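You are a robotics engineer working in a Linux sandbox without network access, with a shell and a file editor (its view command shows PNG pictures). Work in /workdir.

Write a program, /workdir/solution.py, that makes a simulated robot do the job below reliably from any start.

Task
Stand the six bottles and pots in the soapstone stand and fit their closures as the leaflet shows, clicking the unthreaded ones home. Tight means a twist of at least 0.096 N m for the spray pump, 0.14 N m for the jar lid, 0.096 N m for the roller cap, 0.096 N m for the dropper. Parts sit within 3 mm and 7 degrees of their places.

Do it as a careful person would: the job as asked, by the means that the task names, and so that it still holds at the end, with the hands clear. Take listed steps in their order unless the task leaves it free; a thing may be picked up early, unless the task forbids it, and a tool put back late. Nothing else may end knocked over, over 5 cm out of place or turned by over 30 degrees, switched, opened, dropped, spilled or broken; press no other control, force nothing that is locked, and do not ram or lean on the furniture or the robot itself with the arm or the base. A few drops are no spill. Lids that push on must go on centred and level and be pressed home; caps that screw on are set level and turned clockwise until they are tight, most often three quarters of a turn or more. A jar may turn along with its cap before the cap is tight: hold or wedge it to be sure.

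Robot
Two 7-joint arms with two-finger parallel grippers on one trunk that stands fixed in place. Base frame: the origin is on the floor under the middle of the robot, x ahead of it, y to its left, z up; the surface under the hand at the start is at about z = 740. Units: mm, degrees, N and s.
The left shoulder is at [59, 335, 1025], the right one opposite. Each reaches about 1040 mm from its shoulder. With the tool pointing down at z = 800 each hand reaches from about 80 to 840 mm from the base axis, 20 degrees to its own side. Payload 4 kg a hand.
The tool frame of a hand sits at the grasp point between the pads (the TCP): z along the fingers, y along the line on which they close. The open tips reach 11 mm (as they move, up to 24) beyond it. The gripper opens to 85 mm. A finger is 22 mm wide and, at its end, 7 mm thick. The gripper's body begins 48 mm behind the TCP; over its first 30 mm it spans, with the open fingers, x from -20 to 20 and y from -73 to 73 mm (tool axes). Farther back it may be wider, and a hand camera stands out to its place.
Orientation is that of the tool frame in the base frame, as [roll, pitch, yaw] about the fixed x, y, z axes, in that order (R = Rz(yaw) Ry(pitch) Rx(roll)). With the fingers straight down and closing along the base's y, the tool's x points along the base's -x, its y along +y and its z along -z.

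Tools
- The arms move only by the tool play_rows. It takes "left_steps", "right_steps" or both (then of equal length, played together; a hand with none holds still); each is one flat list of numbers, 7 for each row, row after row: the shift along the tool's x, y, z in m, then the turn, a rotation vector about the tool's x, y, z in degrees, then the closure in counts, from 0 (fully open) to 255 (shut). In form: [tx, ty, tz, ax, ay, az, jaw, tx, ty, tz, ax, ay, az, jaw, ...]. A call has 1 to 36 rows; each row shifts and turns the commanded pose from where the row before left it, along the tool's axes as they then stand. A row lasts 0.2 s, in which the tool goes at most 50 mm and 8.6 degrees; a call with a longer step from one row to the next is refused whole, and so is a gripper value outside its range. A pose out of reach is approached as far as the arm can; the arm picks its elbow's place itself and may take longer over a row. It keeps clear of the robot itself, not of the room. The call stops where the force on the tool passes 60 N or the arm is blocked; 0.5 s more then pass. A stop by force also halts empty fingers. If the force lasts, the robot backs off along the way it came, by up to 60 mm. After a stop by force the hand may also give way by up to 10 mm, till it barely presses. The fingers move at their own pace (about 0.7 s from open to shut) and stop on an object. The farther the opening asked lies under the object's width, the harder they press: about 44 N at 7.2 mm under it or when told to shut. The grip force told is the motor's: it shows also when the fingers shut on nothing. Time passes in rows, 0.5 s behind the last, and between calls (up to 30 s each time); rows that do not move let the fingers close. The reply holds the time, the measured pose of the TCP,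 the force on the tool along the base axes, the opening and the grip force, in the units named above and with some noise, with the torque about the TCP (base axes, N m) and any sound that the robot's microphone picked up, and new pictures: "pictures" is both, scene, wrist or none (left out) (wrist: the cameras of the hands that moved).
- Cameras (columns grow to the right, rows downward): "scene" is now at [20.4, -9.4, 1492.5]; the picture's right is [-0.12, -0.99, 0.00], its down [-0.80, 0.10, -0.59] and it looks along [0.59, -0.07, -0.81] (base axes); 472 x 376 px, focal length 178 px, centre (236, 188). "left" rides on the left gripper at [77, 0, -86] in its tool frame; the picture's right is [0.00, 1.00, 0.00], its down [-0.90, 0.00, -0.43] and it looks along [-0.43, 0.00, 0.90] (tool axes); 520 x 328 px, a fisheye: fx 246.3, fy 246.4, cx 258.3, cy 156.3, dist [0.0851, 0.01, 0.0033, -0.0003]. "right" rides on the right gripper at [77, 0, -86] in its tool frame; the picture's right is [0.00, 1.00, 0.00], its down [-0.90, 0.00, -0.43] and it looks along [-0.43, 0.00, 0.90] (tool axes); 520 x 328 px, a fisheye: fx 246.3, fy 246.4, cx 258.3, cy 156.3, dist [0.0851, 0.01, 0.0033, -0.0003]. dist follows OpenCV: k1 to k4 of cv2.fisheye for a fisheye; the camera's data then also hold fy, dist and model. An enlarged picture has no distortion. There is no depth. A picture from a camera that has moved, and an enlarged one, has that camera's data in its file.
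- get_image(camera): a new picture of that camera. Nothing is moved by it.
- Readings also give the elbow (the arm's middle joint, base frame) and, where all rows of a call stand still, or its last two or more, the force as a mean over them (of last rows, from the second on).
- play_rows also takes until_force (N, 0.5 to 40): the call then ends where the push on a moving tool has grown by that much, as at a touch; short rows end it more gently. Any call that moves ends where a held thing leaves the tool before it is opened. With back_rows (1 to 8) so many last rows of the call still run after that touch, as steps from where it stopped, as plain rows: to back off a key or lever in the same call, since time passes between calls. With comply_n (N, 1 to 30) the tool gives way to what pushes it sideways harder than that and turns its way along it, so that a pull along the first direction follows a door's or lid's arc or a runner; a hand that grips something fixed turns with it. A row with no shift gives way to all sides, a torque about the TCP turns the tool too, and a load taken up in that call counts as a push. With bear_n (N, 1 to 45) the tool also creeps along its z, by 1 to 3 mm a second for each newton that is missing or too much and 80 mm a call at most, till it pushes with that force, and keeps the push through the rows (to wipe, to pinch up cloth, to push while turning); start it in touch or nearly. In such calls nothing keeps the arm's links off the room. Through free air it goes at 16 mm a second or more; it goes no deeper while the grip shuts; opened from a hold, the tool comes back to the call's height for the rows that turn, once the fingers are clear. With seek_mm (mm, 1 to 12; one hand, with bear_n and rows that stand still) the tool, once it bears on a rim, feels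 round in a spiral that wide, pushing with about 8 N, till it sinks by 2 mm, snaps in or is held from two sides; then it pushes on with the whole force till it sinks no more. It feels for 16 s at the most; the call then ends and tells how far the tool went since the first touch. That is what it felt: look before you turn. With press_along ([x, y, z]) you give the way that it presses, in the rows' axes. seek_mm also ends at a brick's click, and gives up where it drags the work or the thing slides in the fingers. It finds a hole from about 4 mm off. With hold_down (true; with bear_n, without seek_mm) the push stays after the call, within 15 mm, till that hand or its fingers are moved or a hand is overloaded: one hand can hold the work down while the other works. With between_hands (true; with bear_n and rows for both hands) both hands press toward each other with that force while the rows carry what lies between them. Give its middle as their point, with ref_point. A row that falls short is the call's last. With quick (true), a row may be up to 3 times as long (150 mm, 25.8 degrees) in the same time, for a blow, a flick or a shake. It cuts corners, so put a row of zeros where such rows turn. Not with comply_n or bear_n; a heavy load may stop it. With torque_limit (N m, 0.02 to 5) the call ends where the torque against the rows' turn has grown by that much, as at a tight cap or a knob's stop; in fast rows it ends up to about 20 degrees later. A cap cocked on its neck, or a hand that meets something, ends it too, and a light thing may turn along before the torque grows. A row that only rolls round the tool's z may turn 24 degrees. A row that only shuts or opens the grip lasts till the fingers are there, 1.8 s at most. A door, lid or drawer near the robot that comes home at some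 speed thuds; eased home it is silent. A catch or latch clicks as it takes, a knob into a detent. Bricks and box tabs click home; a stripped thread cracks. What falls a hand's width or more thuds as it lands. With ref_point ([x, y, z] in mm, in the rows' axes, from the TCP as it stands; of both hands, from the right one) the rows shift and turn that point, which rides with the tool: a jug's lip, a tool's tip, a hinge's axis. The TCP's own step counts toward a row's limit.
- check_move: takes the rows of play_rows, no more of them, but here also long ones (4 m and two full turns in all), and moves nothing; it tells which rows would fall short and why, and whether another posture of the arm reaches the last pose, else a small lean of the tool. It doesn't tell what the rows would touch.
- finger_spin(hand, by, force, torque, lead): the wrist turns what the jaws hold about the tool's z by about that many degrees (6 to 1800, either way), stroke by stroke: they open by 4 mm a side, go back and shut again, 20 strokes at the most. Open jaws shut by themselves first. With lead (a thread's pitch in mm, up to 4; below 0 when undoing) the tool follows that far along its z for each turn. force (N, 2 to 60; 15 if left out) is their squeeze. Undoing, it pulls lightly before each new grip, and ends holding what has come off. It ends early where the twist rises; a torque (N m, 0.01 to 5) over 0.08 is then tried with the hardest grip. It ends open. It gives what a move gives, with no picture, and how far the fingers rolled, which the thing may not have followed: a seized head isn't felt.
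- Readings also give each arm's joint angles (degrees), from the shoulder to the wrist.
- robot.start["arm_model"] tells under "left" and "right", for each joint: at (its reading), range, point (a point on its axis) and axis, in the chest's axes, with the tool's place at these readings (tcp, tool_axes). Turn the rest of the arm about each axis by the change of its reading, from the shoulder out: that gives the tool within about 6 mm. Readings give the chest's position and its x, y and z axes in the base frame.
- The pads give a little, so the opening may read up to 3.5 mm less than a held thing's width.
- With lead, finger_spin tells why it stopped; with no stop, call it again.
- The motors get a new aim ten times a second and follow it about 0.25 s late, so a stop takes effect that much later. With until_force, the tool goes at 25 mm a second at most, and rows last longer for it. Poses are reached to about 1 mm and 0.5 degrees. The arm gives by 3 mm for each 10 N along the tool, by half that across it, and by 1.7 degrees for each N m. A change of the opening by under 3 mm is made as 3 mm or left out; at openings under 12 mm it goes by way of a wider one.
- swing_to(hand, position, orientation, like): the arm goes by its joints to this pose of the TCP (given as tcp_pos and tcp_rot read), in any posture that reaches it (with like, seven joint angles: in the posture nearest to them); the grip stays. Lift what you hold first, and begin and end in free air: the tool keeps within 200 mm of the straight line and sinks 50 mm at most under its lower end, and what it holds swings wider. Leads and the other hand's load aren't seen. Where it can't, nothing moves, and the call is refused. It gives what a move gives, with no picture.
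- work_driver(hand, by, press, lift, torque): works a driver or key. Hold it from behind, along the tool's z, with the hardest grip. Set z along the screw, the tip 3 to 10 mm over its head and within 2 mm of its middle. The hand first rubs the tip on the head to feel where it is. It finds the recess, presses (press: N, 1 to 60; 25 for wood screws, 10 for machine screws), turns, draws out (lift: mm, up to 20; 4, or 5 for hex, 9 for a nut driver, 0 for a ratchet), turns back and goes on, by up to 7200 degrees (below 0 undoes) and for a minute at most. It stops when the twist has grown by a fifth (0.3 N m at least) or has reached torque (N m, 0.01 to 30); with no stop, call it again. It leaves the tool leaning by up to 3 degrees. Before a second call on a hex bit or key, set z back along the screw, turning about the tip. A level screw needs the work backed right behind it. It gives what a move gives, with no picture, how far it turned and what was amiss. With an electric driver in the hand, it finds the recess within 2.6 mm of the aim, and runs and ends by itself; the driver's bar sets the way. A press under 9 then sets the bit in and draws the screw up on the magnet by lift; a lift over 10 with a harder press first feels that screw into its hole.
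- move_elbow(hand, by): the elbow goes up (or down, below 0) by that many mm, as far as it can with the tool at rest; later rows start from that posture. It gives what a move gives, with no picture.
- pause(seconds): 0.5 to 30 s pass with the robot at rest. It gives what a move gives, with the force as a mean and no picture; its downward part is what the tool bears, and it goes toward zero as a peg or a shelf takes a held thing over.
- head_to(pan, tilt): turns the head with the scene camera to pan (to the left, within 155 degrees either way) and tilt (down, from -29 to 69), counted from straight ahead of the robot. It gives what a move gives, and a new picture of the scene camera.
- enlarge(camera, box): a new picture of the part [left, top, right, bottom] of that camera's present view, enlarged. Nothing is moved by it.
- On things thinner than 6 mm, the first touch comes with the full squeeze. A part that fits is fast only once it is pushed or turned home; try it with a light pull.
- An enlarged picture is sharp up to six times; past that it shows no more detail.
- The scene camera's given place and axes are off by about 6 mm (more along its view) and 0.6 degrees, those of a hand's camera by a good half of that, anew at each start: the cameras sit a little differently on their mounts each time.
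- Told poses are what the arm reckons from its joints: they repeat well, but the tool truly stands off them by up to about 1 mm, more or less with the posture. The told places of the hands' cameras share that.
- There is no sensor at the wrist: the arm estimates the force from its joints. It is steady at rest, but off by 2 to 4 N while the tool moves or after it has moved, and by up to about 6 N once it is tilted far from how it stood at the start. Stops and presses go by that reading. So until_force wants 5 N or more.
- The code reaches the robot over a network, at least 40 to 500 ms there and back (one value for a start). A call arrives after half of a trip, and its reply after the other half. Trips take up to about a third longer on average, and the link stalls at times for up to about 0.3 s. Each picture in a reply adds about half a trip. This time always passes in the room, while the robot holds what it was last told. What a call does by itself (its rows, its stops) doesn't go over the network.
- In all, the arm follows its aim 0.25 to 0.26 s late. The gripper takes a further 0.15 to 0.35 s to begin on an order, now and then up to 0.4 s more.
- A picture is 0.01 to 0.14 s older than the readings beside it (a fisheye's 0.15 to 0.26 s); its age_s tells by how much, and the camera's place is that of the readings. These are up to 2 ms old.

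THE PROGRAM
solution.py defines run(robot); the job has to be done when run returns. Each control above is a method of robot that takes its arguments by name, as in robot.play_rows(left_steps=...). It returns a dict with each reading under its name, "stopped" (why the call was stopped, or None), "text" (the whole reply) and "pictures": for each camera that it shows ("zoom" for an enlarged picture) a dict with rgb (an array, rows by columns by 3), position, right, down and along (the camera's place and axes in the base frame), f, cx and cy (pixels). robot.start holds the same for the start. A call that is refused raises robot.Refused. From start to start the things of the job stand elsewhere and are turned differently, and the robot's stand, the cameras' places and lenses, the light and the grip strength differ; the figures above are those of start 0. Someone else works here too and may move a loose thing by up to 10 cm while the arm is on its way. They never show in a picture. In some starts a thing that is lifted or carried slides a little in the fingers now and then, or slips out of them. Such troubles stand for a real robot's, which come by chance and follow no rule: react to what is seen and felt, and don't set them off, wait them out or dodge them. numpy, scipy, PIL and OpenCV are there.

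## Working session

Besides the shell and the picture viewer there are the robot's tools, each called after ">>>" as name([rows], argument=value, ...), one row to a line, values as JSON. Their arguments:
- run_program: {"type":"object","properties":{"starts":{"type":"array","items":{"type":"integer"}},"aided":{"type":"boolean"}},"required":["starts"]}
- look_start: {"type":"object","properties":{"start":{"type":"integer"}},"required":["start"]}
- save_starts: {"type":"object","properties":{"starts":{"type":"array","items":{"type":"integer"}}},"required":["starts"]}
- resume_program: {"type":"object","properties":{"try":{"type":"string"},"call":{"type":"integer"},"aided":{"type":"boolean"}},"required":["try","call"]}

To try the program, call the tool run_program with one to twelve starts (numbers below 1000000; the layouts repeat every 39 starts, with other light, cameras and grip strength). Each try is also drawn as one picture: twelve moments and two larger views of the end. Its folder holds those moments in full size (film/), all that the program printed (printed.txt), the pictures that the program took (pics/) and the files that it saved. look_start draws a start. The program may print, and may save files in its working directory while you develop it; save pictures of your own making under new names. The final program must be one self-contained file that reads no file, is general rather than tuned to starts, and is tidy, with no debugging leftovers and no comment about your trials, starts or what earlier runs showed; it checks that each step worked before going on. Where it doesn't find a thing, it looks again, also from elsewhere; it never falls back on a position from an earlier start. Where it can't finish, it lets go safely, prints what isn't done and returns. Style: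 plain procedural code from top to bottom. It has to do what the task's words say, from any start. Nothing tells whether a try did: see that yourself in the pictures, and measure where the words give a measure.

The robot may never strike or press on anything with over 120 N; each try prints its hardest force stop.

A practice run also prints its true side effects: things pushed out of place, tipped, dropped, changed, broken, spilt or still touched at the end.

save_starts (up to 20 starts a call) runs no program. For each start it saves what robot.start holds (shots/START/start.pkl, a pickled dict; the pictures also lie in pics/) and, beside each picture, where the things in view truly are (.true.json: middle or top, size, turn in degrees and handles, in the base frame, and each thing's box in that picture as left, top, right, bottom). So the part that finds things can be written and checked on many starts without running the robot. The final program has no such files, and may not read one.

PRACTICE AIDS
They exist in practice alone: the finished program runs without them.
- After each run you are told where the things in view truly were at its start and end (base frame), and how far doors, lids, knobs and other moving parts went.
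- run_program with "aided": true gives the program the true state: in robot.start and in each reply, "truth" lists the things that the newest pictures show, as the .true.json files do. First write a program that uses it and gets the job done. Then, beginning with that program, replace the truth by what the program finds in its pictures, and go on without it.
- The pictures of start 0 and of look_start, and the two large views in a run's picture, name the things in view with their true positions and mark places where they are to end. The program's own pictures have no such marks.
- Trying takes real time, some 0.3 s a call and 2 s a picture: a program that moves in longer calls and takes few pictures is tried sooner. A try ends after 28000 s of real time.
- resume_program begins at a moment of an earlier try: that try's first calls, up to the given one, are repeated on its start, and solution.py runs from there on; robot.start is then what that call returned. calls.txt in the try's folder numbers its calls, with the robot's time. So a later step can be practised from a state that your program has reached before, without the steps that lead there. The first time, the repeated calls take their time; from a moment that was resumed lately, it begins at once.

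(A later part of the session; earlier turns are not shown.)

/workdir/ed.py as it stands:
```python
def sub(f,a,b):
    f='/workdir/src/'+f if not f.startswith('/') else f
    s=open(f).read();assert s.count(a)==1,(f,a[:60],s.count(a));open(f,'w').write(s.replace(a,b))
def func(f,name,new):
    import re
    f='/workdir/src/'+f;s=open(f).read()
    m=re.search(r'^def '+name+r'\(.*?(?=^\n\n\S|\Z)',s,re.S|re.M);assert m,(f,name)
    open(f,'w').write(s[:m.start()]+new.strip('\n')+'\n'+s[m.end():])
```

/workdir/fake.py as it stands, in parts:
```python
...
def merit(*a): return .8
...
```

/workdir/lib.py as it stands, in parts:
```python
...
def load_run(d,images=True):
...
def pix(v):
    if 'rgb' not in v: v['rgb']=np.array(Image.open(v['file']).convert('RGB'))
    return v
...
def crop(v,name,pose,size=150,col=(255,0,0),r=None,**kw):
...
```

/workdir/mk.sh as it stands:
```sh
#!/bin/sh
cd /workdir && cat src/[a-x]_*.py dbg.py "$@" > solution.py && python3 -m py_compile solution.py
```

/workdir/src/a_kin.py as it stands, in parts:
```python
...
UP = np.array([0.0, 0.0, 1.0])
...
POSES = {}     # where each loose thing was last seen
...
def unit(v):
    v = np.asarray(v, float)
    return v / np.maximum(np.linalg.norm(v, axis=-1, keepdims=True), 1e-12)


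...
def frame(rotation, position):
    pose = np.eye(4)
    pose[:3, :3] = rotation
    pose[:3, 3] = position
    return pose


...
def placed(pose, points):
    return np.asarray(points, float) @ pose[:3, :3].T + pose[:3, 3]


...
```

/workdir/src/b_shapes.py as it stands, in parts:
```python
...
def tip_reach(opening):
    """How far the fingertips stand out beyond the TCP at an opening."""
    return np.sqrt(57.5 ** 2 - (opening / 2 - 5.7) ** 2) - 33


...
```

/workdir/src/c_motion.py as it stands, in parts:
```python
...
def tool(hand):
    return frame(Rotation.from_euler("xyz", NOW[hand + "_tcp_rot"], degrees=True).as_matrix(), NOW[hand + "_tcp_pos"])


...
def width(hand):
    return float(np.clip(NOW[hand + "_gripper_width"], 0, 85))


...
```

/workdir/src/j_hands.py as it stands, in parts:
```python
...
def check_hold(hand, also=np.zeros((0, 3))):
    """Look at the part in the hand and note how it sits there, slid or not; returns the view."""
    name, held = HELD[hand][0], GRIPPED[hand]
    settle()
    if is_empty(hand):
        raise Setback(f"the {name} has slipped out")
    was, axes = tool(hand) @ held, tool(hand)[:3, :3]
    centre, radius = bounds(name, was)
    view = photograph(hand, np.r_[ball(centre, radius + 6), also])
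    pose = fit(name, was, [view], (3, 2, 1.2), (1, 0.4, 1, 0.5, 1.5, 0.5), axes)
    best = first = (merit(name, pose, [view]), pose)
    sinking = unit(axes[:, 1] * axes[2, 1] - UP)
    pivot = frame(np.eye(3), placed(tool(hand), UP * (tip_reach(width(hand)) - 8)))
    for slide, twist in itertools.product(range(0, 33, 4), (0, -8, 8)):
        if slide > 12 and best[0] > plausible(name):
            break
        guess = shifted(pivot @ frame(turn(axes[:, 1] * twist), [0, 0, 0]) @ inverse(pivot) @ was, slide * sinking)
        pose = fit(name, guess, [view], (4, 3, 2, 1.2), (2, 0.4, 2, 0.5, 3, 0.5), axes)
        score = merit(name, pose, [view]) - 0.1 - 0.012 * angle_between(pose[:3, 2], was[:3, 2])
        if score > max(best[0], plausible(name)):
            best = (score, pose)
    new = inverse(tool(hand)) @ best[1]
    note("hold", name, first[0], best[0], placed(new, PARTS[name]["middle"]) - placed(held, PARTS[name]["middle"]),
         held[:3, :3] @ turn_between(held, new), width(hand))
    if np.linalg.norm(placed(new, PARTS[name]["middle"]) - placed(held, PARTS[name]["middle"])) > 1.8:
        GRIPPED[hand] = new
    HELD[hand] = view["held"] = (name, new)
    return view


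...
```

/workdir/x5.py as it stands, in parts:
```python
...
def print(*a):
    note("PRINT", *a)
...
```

```bash
cd /workdir && cat lib.py | head -70; cat t63.py | head -30
```

```text
import glob,pickle,time,sys,json
for _f in sorted(glob.glob('/workdir/src/[a-x]_*.py')): exec(compile(open(_f).read(),_f,'exec'))
from dev import load,truth,tile,ortho
from PIL import Image
np.set_printoptions(precision=2,suppress=True,linewidth=170)
for _s in PARTS.values(): prepare_shape(_s)
def start_of(s):
    st=pickle.load(open(f'/workdir/shots/{s%39}/start.pkl','rb'));NOW.update(st);learn_arms(st);learn_cameras(st)
    ROOM.clear();ROOM.update(top=740.,fixtures={},boards={});POSES.clear();HELD.clear()
    return st
def load_run(d,images=True):
    d='/workdir/runs/'+d
    L=pickle.load(open(d+'/log.pkl','rb'))
    for k,g in (('ROOM',ROOM),('POSES',POSES),('CAMERAS',CAMERAS),('ARMS',ARMS),('NOW',NOW)): g.clear();g.update(L[k])
    F=sorted([f for f in glob.glob(d+'/pics/*.png') if '/000_' not in f],key=lambda f:int(f.split('/')[-1].split('_')[0]))
    if len(F)!=len(L['views']): print('COUNT',len(F),len(L['views']))
    for v,f in zip(L['views'],F):
        v['file']=f
        if images: v['rgb']=np.array(Image.open(v['file']).convert('RGB'))
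    return L
def pix(v):
    if 'rgb' not in v: v['rgb']=np.array(Image.open(v['file']).convert('RGB'))
    return v
def draw(v,name,pose,col=(255,0,0),im=None,k=1,reach=1.2,show_found=False):
    im=cv2.resize(v['rgb'],None,fx=k,fy=k,interpolation=cv2.INTER_CUBIC) if im is None else im
    m=match_edges(name,pose,v,reach)
    for p,n,o,s in zip(m['pixels'],m['normals'],m['offsets'],m['strength']):
        if show_found and s>6: cv2.circle(im,tuple(((p+o*n)*k-.5).round().astype(int).tolist()),0,(0,255,0),-1)
        cv2.circle(im,tuple((p*k-.5).round().astype(int).tolist()),0 if k<2 else 1,col,-1)
    return im
def survey_of(d):
    L=load_run(d);V=[v for v in L['views'] if v['tag']=='survey']
    for h in HANDS:
        W=[v for v in L['views'] if v['hand']==h and v['tag'] in('cal','survey')]
        for v in W: v['pose']=v['told']@CAMERAS[h]['fix']
        calibrate(h,W)
    for k,b in ROOM['boards'].items():
        b=fit('board',b,V,(20,12,6,3,1.5),(30,30,2,.2,.2,3));ROOM['boards'][k]=b;ROOM['fixtures'][k]=prism(b,*BOARD['half'],-10,0)
    return L,V
def crop(v,name,pose,size=150,col=(255,0,0),r=None,**kw):
    c=placed(pose,UP*PARTS[name]['height']/2);r=r or np.hypot(PARTS[name]['height']/2,PARTS[name]['radius']*1.3)*1.15+2
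    p=project(v,c);h=r*v['f']/np.linalg.norm(c-v['pose'][:3,3]);k=size/(2*h)
    M=np.array([[k,0,-(p[0]-h)*k+.5*k-.5],[0,k,-(p[1]-h)*k+.5*k-.5]]);im=cv2.warpAffine(v['rgb'],M,(size,size),flags=cv2.INTER_CUBIC)
    im=(255*(im/255.)**.8).astype('u1')
    if col is not None:
      m=match_edges(name,pose,v,1.2)
      for q in m['pixels']:
        x,y=((q-p+h)*k-.5).round().astype(int)
        if 0<=x<size and 0<=y<size: im[y,x]=col
    return im
def err(name,pose,T):
    if name not in T: return None
    t=T[name];c=placed(pose,UP*PARTS[name]['height']/2)
    return np.r_[c-t['centre'],angle_between(pose[:3,2],UP)-t['tilt']]

def note(*a): pass
def state(d,label,k=0):
    L=load_run(d,False);C=[c for c in pickle.load(open(f'/workdir/runs/{d}/checks.pkl','rb')) if c[1]==label or c[0]==label][k]
    for key,v in C[2].items():
        g=globals()[key];g.clear();g.extend(v) if key=='DONE' else g.update(v)
    return L
def plot(c,r=110,size=330):
    im=np.full((size,size,3),255,'u1');k=size/2/r
    P=lambda p:(np.array([c[1]-p[...,1],c[0]-p[...,0]]).T*k+size/2).round().astype(np.int32)
    for n,rows in [(n,[row]) for n,row in ROOM['fixtures'].items() if n in(0,1,'leaflet')]+[(n,part_prisms(n,p)) for n,p in POSES.items()]:
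        for row in rows:
            ring=ring_points([(0,row[12],row[15])])[0][0]*[1,row[13]/row[12],0]
            pts=np.r_[ring+UP*row[14],ring-UP*row[14]]@row[:9].reshape(3,3).T+row[9:12]
            cv2.polylines(im,[cv2.convexHull(P(pts))],True,(200,0,0) if n in GRIPS else (0,0,200) if n in SLEEVES else (0,150,0),1)
    return im
exec(open('fake.py').read())
def at(d,label,k=0):
    state(d,label,k);SNAGS.clear();JAWS.update(left=85,right=85)
    for h in HANDS:
        g=frame(hand_down(0,-10),REST[h]);put(h,g,postures(h,g[None],0)[0][0,0]);NOW[h+'_gripper_width']=85;note_berth(h)
def ease(name,pose,goals,most_lean=95,rise=48):
    POSES[name]=pose
    grips, sizes, grip_cost = grip_table(name,roll_of(name,POSES[name]));starts=spun(pose,24)
    picks=(starts[:,None]@grips).reshape(-1,4,4);puts=(goals[:,None]@grips).reshape(-1,4,4)
    a=room_costs(picks,np.tile(sizes,24),[name],65,13);b=room_costs(puts,np.tile(sizes,len(goals)),[name],most_lean,8)
    tilt=np.degrees(np.arctan2(-grips[:,0,2],-grips[:,2,2])).round()
    f=lambda c:sorted(set(tilt[np.isfinite(c).reshape(-1,len(grips)).any(0)].astype(int).tolist()))
    print('room pick',f(a),'put',f(b))
    for h in HANDS: print(h,'pick',f(reach_costs(h,picks,a)[0]),'put',f(reach_costs(h,puts,b,rise)[0]))
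if sys.argv[0]=='t63.py':
    at('021_start4','begin kohl stick',1);n='kohl stick'
    ease(n,POSES[n],spun(home(n),24))
    at('021_start4','begin kohl stick',0)
    ease(n,POSES[n],spun(home(n),24))
    t=time.time();p=plan_detour(n);print(time.time()-t,describe(p),p['rest'][:3,2:].T)
    ease(n,p['rest'],spun(home(n),24));print(describe(plan_fitting(n)))
```

```bash
cd /workdir && cat src/f_edges.py; grep -n "def merit" -A25 src/*.py | cut -d- -f3- | head -60; grep -n "def plausible" -A8 src/*.py
```

```text
def square_edges(middle, half_x, half_y, count, sign):
    spread = np.linspace(-0.85, 0.85, count)[:, None]
    sides = np.array([[1, 0, 0], [0, 1, 0], [-1, 0, 0], [0, -1, 0]])
    points = [(side + spread * np.cross(UP, side)) * [half_x, half_y, 0] + [*middle, 0] for side in sides]
    return np.concatenate(points), np.repeat(sides * sign, count, axis=0)


def flat_outline(name):
    """The top edges of the stand with its empty pockets or of a board, or the leaflet's lower edges."""
    if name == "leaflet":
        side = np.linspace(4, 60, 20)[:, None] * (turn([0, LEAFLET["lean"], 0]) @ UP)
        foot = np.linspace(-0.95, 0.95, 80)[:, None] * [0, LEAFLET["half"], 0]
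        points = np.r_[foot, side + [0, LEAFLET["half"], 0], side - [0, LEAFLET["half"], 0]]
        outward = np.repeat([[-1, 0, 0], [0, 1, 0], [0, -1, 0]], [80, 20, 20], axis=0)
        return {"points": points, "outward": outward, "tangents": np.repeat(unit([foot[0], side[0]]), [80, 40], axis=0),
                "weights": np.full(len(points), 3.0), "outer": np.ones(len(points), bool)}
    if name == "board":
        squares = [square_edges((0, 0), *np.subtract(BOARD["half"], BOARD["rim"]), 30, 1)]
    else:
        squares = [square_edges((0, 0), *STAND["half"], 20, 1)]
        squares += [square_edges(place, *[PARTS[part]["radius"] + 0.5] * 2, 8, -1)
                    for part, place in POCKETS.items() if part not in DONE]
    points, outward = (np.concatenate(column) for column in zip(*squares))
    return {"points": points, "outward": outward, "tangents": np.cross(UP, outward),
            "weights": np.full(len(points), 3.0), "outer": np.ones(len(points), bool)}


def outline(name, eye):
    """The edges of a thing that show from a place in its own frame."""
    if name not in PARTS:
        return flat_outline(name)
    shape = PARTS[name]
    points, normals, folds = shape["points"], shape["normals"], shape["folds"]
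    sight = unit(eye - points)
    below, above = (normals[:-1] * sight).sum(axis=2), (normals[1:] * sight).sum(axis=2)
    rim = ((below > 0) != (above > 0)) & (folds > 0)
    flat = np.maximum(np.abs(normals[:-1, :, 2]), np.abs(normals[1:, :, 2])) > 0.99
    crease = (below > 0) & (above > 0) & (np.abs(folds) > np.where(flat, 30, 60))
    around = np.broadcast_to(np.cross(UP, shape["outward"]), points.shape)
    keep = rim | crease
    groups = [(points[keep], (normals[:-1] + normals[1:])[keep], around[keep],
               (shape["lengths"] * np.where(rim, 1, 0.4))[keep], rim[keep])]
    band, column = np.nonzero((above[:-1] > 0) != (np.roll(above[:-1], -1, axis=1) > 0))
    beside = (column + 1) % points.shape[1]
    share = (above[band, column] / (above[band, column] - above[band, beside]))[:, None]
    low, high, out = (rows[at, column] + share * (rows[at, beside] - rows[at, column])
                      for rows, at in ((points, band), (points, band + 1), (normals, band + 1)))
    length = np.linalg.norm(high - low, axis=1)
    counts = np.ceil(length / 2).astype(int)
    line = np.repeat(np.arange(len(band)), counts)
    along = (np.arange(len(line)) - (np.cumsum(counts) - counts)[line] + 0.5) / counts[line]
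    groups.append((low[line] + along[:, None] * (high - low)[line], out[line], unit(high - low)[line],
                   length[line] / counts[line], np.ones(len(line), bool)))
    level, radius = shape.get("mouth", (0, 0))
    if radius and (eye[2] - level) * (1 if level else -1) > 0.25 * np.linalg.norm(eye):
        circle = np.exp(1j * np.linspace(0, 2 * np.pi, 32, endpoint=False))
        out = np.c_[circle.real, circle.imag, np.zeros(32)]
        groups.append((out * radius + UP * level, -out, np.cross(UP, out), np.full(32, radius / 8), np.zeros(32, bool)))
    points, outward, tangents, weights, outer = (np.concatenate(column) for column in zip(*groups))
    sight = eye - points
    across = np.cross(tangents, unit(sight))
    weights = weights * np.linalg.norm(across, axis=1)
    across = unit(across) * np.sign((across * outward).sum(axis=1) + 1e-9)[:, None]
    backed = outer & blocked(points + 0.6 * across, -sight, shape["core"])
    keep = ~blocked(points, sight, shape["core"])
    return {"points": points[keep], "outward": across[keep], "tangents": tangents[keep],
            "weights": (weights * np.where(backed, 0.4, 1))[keep], "outer": (outer & ~backed)[keep]}


def screens(view, name):
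    """What may hide a thing in a view: the fingers and the other things."""
    rows = [row for thing, pose in POSES.items() if thing not in (name, "stand") for row in part_prisms(thing, pose)]
    if view["hand"]:
        rows += [prism(view["tool"] @ box[0], box[1] + 1, box[2] + 1, box[3] - 1, box[4] + 1)
                 for box in gripper_boxes(view["opening"])[:12]]
        if view.get("held") and view["held"][0] != name:
            rows += part_prisms(view["held"][0], view["tool"] @ view["held"][1])
    return np.array(rows).reshape(-1, 16)


def edge_search(view, pixels, normals, reach, polarity):
    """How far along each normal the most likely edge lies, and how strong it is."""
    steps = np.arange(-np.ceil(reach) - 1.5, np.ceil(reach) + 1.6, 0.5)
    sideways = np.array([-2, 0, 2])[:, None, None, None] * (normals[:, None, ::-1] * [1, -1])
    profile = sample(colours(view), pixels[:, None] + steps[:, None] * normals[:, None] + sideways).mean(axis=0) / 16
    slope = profile[:, :-4] - profile[:, 4:]
    strength = np.linalg.norm(slope, axis=2) if polarity is None else np.maximum(slope @ polarity, 0)
    before, middle, after = strength[:, :-2], strength[:, 1:-1], strength[:, 2:]
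    places = steps[3:-3]
    merit = ((middle >= before) & (middle > after)) * middle / (middle + 25) * np.exp(-(places / reach) ** 2)
    at = np.arange(len(pixels)), merit.argmax(axis=1)
    bend = np.minimum(before[at] - 2 * middle[at] + after[at], -1e-6)
    return places[at[1]] + np.clip(0.25 * (before[at] - after[at]) / bend, -0.5, 0.5), middle[at] * (merit[at] > 0)


def match_edges(name, pose, view, reach):
    """Pair the visible edges of a thing with edges in a view, searching reach mm to either side."""
    eye = view["pose"][:3, 3]
    edges = outline(name, placed(inverse(pose), eye))
    points = placed(pose, edges["points"])
    pixels = project(view, points)
    scale = view["f"] / max(np.linalg.norm(points.mean(axis=0) - eye), 1)
    keep = inside(view, pixels, 3)
    if name in PARTS:
        keep &= prism_distance(points, np.array(part_prisms("stand", POSES["stand"])))[0] > -1
    keep[keep] = ~blocked(points[keep], eye - points[keep], screens(view, name))
    seen = edges["weights"][keep].sum() / edges["weights"].sum()
    edges = {key: column[keep] for key, column in edges.items()}
    points, pixels = points[keep], pixels[keep]
    normals = unit(project(view, points + edges["tangents"] @ pose[:3, :3].T) - pixels)[:, ::-1] * [1, -1]
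    outward = project(view, points + edges["outward"] @ pose[:3, :3].T) - pixels
    normals *= np.sign((normals * outward).sum(axis=1) + 1e-9)[:, None]
    polarity = {"stand": np.array([1, 0, -0.7]), "board": np.array([0, 0, -1.5]),
                "leaflet": np.array([0.3, -0.7, -1])}.get(name)
    offsets, strength = edge_search(view, pixels, normals, max(reach * scale, 2), polarity)
    return dict(edges, world=points, pixels=pixels, normals=normals, offsets=offsets, strength=strength,
                scale=scale, seen=seen)


def fit(name, pose, views, reaches, loose, axes=np.eye(3)):
    """Refine a pose on the edges in some views; loose is how far (mm, degrees) it may be off along and about axes."""
    prior = pose
    middle = PARTS[name]["middle"] if name in PARTS else np.zeros(3)
    stiffness = np.kron(np.eye(2), axes) / np.square(loose) @ np.kron(np.eye(2), axes).T
    for reach in reaches:
        centre = placed(pose, middle)
        rows, errors, weights, noise = [np.zeros((0, 6))], [[]], [[]], [[]]
        for view in views:
            match = match_edges(name, pose, view, reach)
            local = placed(inverse(view["pose"]), match["world"])
            lean = (match["normals"] * local[:, :2]).sum(axis=1) / local[:, 2]
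            push = np.c_[match["normals"], -lean] @ view["pose"][:3, :3].T
            rows.append(np.c_[push, np.radians(np.cross(match["world"] - centre, push))])
            errors.append(match["offsets"] * local[:, 2] / view["f"])
            blur = np.hypot(0.2, 0.5 / match["scale"])
            weights.append(match["weights"] * np.clip((match["strength"] - 3) / 12, 0, 1) / blur ** 2 / 12)
            noise.append(np.full(len(local), blur))
        rows, errors, weights, noise = (np.concatenate(column) for column in (rows, errors, weights, noise))
        strayed = np.r_[centre - placed(prior, middle), pose[:3, :3] @ turn_between(prior, pose)]
        step = np.zeros(6)
        for share in (0.6, 0.4, 0.25, 0.15):
            trust = weights / (1 + ((errors - rows @ step) / np.maximum(noise, share * reach)) ** 2) ** 2
            step = np.linalg.solve(rows.T * trust @ rows + stiffness, rows.T * trust @ errors - stiffness @ strayed)
        rotation = turn(step[3:]) @ pose[:3, :3]
        pose = frame(rotation, centre + step[:3] - rotation @ middle)
    return pose


def support(name, pose, views):
    """The share of a thing's visible edges that the views bear out, and how much of it they show."""
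    found = total = seen = 0.0
    for view in views:
        match = match_edges(name, pose, view, 1.2)
        near = np.exp(-(match["offsets"] / np.hypot(0.9, 0.6 * match["scale"])) ** 2)
        found += (match["weights"] * near * np.clip((match["strength"] - 4) / 8, 0, 1)).sum()
        total += match["weights"].sum()
        seen += match["seen"]
    return found / max(total, 1), seen
src/g_find.py:159:def merit(name, pose, views):
    """How much speaks for a pose: edges found and colours that agree, less those that are missing.

    The sides of a standing mirror look like the ground, so it is judged by its top."""
    total = length = 0.0
    for view in views:
        match = match_edges(name, pose, view, 1.2)
        near = np.exp(-(match["offsets"] / np.hypot(1.0, 0.7 * match["scale"])) ** 2)
        found = near * np.clip((match["strength"] - 3) / 8, 0, 1) - 0.4
        if name in MIRRORING and pose[2, 2] > 0.9:
            weights = match["weights"] * np.where(match["points"][:, 2] > PARTS[name]["height"] - 0.5, 2.5, 0.2)
            total, length = total + weights @ found, length + weights.sum()
            continue
        within, without = (likeness(name, hues(view, match["pixels"] + match["normals"] * match["scale"] * step))
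                           for step in (-1.5, 2.0))
        total += match["weights"] @ (found + 0.4 * match["outer"] * (within - without - 0.3))
        length += match["weights"] @ match["outer"]
    return total / (length + 40)


def refined(name, pose, views, reaches=(4, 3, 2, 1.5, 1.2)):
    """The merit and pose that a rough pose leads to; lying flat is favoured over leaning."""
    pose = fit(name, pose, views, reaches, (8, 8, 4) + ((0.2,) * 3 if name in SLEEVES else (12,) * 3))
    score, flat = merit(name, pose, views), rested(name, pose)
    if flat is not None:
        flat = fit(name, flat, views, (2.5, 1.5, 1.2), (8, 8, 0.5, 0.3, 0.3, 12))
src/h_track.py:88:def plausible(name):
src/h_track.py-89-    """The merit from which a part counts as seen."""
src/h_track.py-90-    return 0.1 if name in MIRRORING else 0.18
src/h_track.py-91-
src/h_track.py-92-
src/h_track.py-93-def forget(name):
src/h_track.py-94-    LAST[name] = placed(POSES.pop(name), PARTS[name]["middle"])
src/h_track.py-95-
src/h_track.py-96-
```

```bash
cd /workdir && cat > t94.py <<'E'
exec(open('lib.py').read())
ims=[]
for d,ks in (('026_start59',(257,258,259,260,271,272)),('026_start61',(203,204,205,206,217,218))):
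    L=load_run(d,False);row=[]
    for k in ks:
        v=pix(L['views'][k]);POSES.clear();POSES.update(v['poses'])
        n='roller ball insert'
        pose=v['tool']@v['held'][1] if v.get('held') else POSES[n]
        row.append(np.vstack([crop(v,n,pose,220,None,r=24),crop(v,n,pose,220,r=24)]))
    ims.append(np.hstack(row))
Image.fromarray(np.vstack(ims)).save('/tmp/a.png')
E
python3 t94.py
```

```text
(no output)
```

View /tmp/a.png

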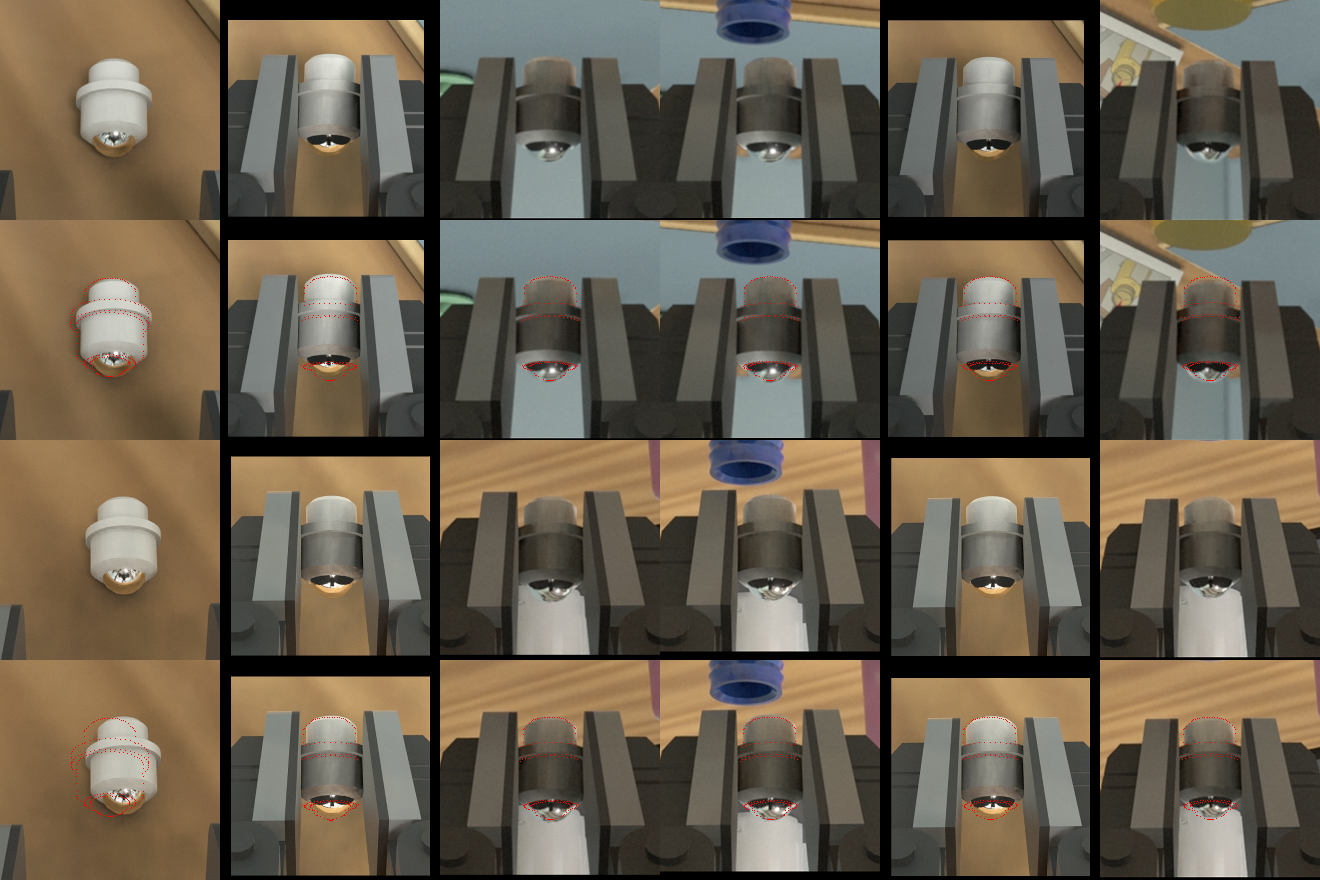

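```bash
cd /workdir && python3 - <<'E'
exec(open('ed.py').read())
sub('src/j_hands.py','''    pivot = frame(np.eye(3), placed(tool(hand), UP * (tip_reach(width(hand)) - 8)))
''','''    doubt = 0.1 + 0.16 * (sinking @ unit(centre - view["pose"][:3, 3])) ** 8
    pivot = frame(np.eye(3), placed(tool(hand), UP * (tip_reach(width(hand)) - 8)))
''')
sub('src/j_hands.py','''score = merit(name, pose, [view]) - 0.1 - 0.012''','''score = merit(name, pose, [view]) - doubt - 0.012''')
sub('src/j_hands.py','''    """Look at the part in the hand and note how it sits there, slid or not; returns the view."""''','''    """Look at the part in the hand and note how it sits there, slid or not; returns the view.

    A slide along the line of sight hardly shows, so it takes more to be believed."""''')
E
grep -n -A28 "CHECKPOINT begin cream jar" runs/026_start68/notes.txt | cut -c1-200 | head -60
```

```text
102:585 902s v195 CHECKPOINT begin cream jar
103-598 924s v199 inspect cream jar 0.82 <[575.3 270.9 750. ] t0.0> (0.82 0.82)
104-598 924s v199 plan cream jar l c4.3 w42 pl13 pick10 put10 tipz25 None
105-602 930s v200 last look cream jar 0.66 [ 0.02 -0.24 -0.18] [ 0.02  0.09 -0.07]
106-603 934s v200 arrive [ 0.4  -0.66  0.44] [ 0.05 -0.31  0.1 ]
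107-604 935s v200 grip cream jar 42.40 41.30 17.20 (0.10 2.30 -0.50)
108-607 938s v201 hold cream jar 0.57 0.57 [-0.36 -0.04 -0.29] [0.02 0.11 0.01] 41.30
109-612 950s v202 hold cream jar 0.63 0.63 [-0.74 -0.41 -0.1 ] [-0.06 -0.61  0.  ] 41.30
110-612 950s v202 seat cream jar (0.99 0.21) [1.43 0.91 0.  ] [0.   0.   0.03]
111-614 954s v202 down [-0.79 -0.31 10.39] [ 0.2  2.3 -1.1] 41.30 False
112-617 956s v203 hold cream jar 0.60 0.60 [-0.59 -0.59 -0.49] [-0.16 -0.31 -0.01] 41.30
113-617 956s v203 seat cream jar (1.00 0.17) [-0.27  0.26  0.  ] [-0.    0.    0.02]
114-619 961s v203 down [-0.37 -0.42 10.13] [-2.2  1.2 -0.3] 41.30 False
115-622 963s v204 hold cream jar 0.44 0.44 [-0.41 -0.56 -0.23] [-0.04 -0.14 -0.03] 41.30
116-622 963s v204 seat cream jar (1.00 0.16) [-0.03 -0.    0.  ] [ 0.   -0.    0.01]
117-624 968s v204 down [-1.    0.12  8.96] [-2.1  1.5  2.4] 41.30 False
118-625 969s v204 SETBACK cream jar the cream jar does not go in
119-625 969s v204 PRINT Setback: the cream jar does not go in.
120-632 982s v205 hold cream jar 0.57 0.57 [ 0.26  0.07 -0.08] [0.02 1.03 0.01] 41.30
121-634 987s v205 put down 11.41 [ 0.25  0.44 -0.56]
122-647 1006s v208 stand 0.83 <[ 567.9 -116.4  763.7] t0.0> <[ 567.1 -116.4  763.5] t0.0>
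123:647 1006s v208 CHECKPOINT begin cream jar
124-659 1021s v212 inspect cream jar 0.83 <[575.6 270.8 749.9] t0.1> (0.83 0.83)
125-659 1021s v212 plan cream jar l c5.1 w42 pl13 pick10 put10 tipz25 None
126-663 1027s v213 last look cream jar 0.69 [ 0.15 -0.25  0.01] [-0.19  0.01 -0.1 ]
127-664 1030s v213 arrive [-0.44 -0.5   0.62] [-0.13  0.19 -0.25]
128-665 1032s v213 grip cream jar 42.40 41.30 18.20 (0.50 0.10 1.20)
129-668 1034s v214 hold cream jar 0.67 0.67 [-0.18  0.55 -0.19] [ 0.15 -0.35  0.01] 41.30
130-674 1049s v215 hold cream jar 0.58 0.58 [-0.24 -0.47 -0.1 ] [-0.13 -0.5   0.02] 41.30
131-674 1049s v215 seat cream jar (0.97 0.21) [-0.31 -0.1   0.01] [-0.  0. -0.]
132-676 1056s v215 down [-0.34  0.18 -0.27] [-0.6  2.  -0.5] 41.30 False
133-676 1056s v215 CHECKPOINT down cream jar
134-688 1072s v218 seated cream jar 0.64 (0.76 -0.55 0.92) -0.19
135-688 1072s v218   TRUE cream jar (546.00 -32.00 767.00) (750.00 784.00) 0 seat 0.00
136-688 1072s v218 CHECKPOINT begin spray pump
137-702 1099s v222 inspect spray pump 0.73 <[810.2 292.3 762.9] t89.6> (0.72 0.73)
138-702 1099s v222 plan spray pump l c14.6 w26 pl13 pick21 put75 tipz76 None
139-706 1108s v223 last look spray pump 0.55 [-0.   -0.23 -0.12] [-0.06  0.11 -0.  ]
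140-707 1111s v223 arrive [-0.63  0.13 -0.4 ] [-0.16  0.07  0.15]
141-708 1113s v223 grip spray pump 26.00 25.90 16.40 (-2.30 0.90 0.70)
142-711 1115s v224 hold spray pump 0.54 0.54 [-0.01 -0.16  0.13] [ 0.01 -0.27 -0.04] 25.90
143-717 1126s v225 hold spray pump 0.35 0.35 [-0.62  0.37 -0.36] [-0.03 -0.09  0.09] 25.90
144-717 1126s v225 seat spray pump (0.68 0.61) [-0.24 -0.48  0.06] [ 0.01  0.01 -0.  ]
145-721 1135s v226 hold spray pump 0.23 0.23 [-0.71  0.29 -0.05] [-0.01 -0.26  0.04] 25.60
146-721 1135s v226 seat spray pump (0.79 0.69) [-0.2  -0.04 -0.03] [ 0.01 -0.01 -0.01]
147-722 1140s v226 down [-0.24 -2.04  6.15] [ 0.9 -1.9  3.8] 25.60 False
148-722 1140s v226 CHECKPOINT down spray pump
149-736 1159s v229   stack [-0.36  0.63 -0.  ]
150-736 1159s v229 seated spray pump 0.73 (0.19 6.02 0.16) 
151-736 1159s v229   TRUE spray pump (613.00 -40.00 814.00) (767.00 861.00) 0 seat 17.00Traceback (most recent call last):
  File "<stdin>", line 2, in <module>
  File "<string>", line 3, in sub
FileNotFoundError: [Errno 2] No such file or directory: '/workdir/src/src/j_hands.py'
```

```bash
cd /workdir && python3 - <<'E'
exec(open('ed.py').read())
sub('j_hands.py','''    pivot = frame(np.eye(3), placed(tool(hand), UP * (tip_reach(width(hand)) - 8)))
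''','''    doubt = 0.1 + 0.16 * (sinking @ unit(centre - view["pose"][:3, 3])) ** 8
    pivot = frame(np.eye(3), placed(tool(hand), UP * (tip_reach(width(hand)) - 8)))
''')
sub('j_hands.py','''score = merit(name, pose, [view]) - 0.1 - 0.012''','''score = merit(name, pose, [view]) - doubt - 0.012''')
sub('j_hands.py','''    """Look at the part in the hand and note how it sits there, slid or not; returns the view."""''','''    """Look at the part in the hand and note how it sits there, slid or not; returns the view.

    A slide along the line of sight hardly shows, so it takes more to be believed."""''')
E
./mk.sh x5.py && python3 - <<'E'
for l in (38,24,1,6,7,9,11,13,14,16,17,18,21,27,30,33): print(l, l+78, end='; ')
E
```

```text
38 116; 24 102; 1 79; 6 84; 7 85; 9 87; 11 89; 13 91; 14 92; 16 94; 17 95; 18 96; 21 99; 27 105; 30 108; 33 111; 
```

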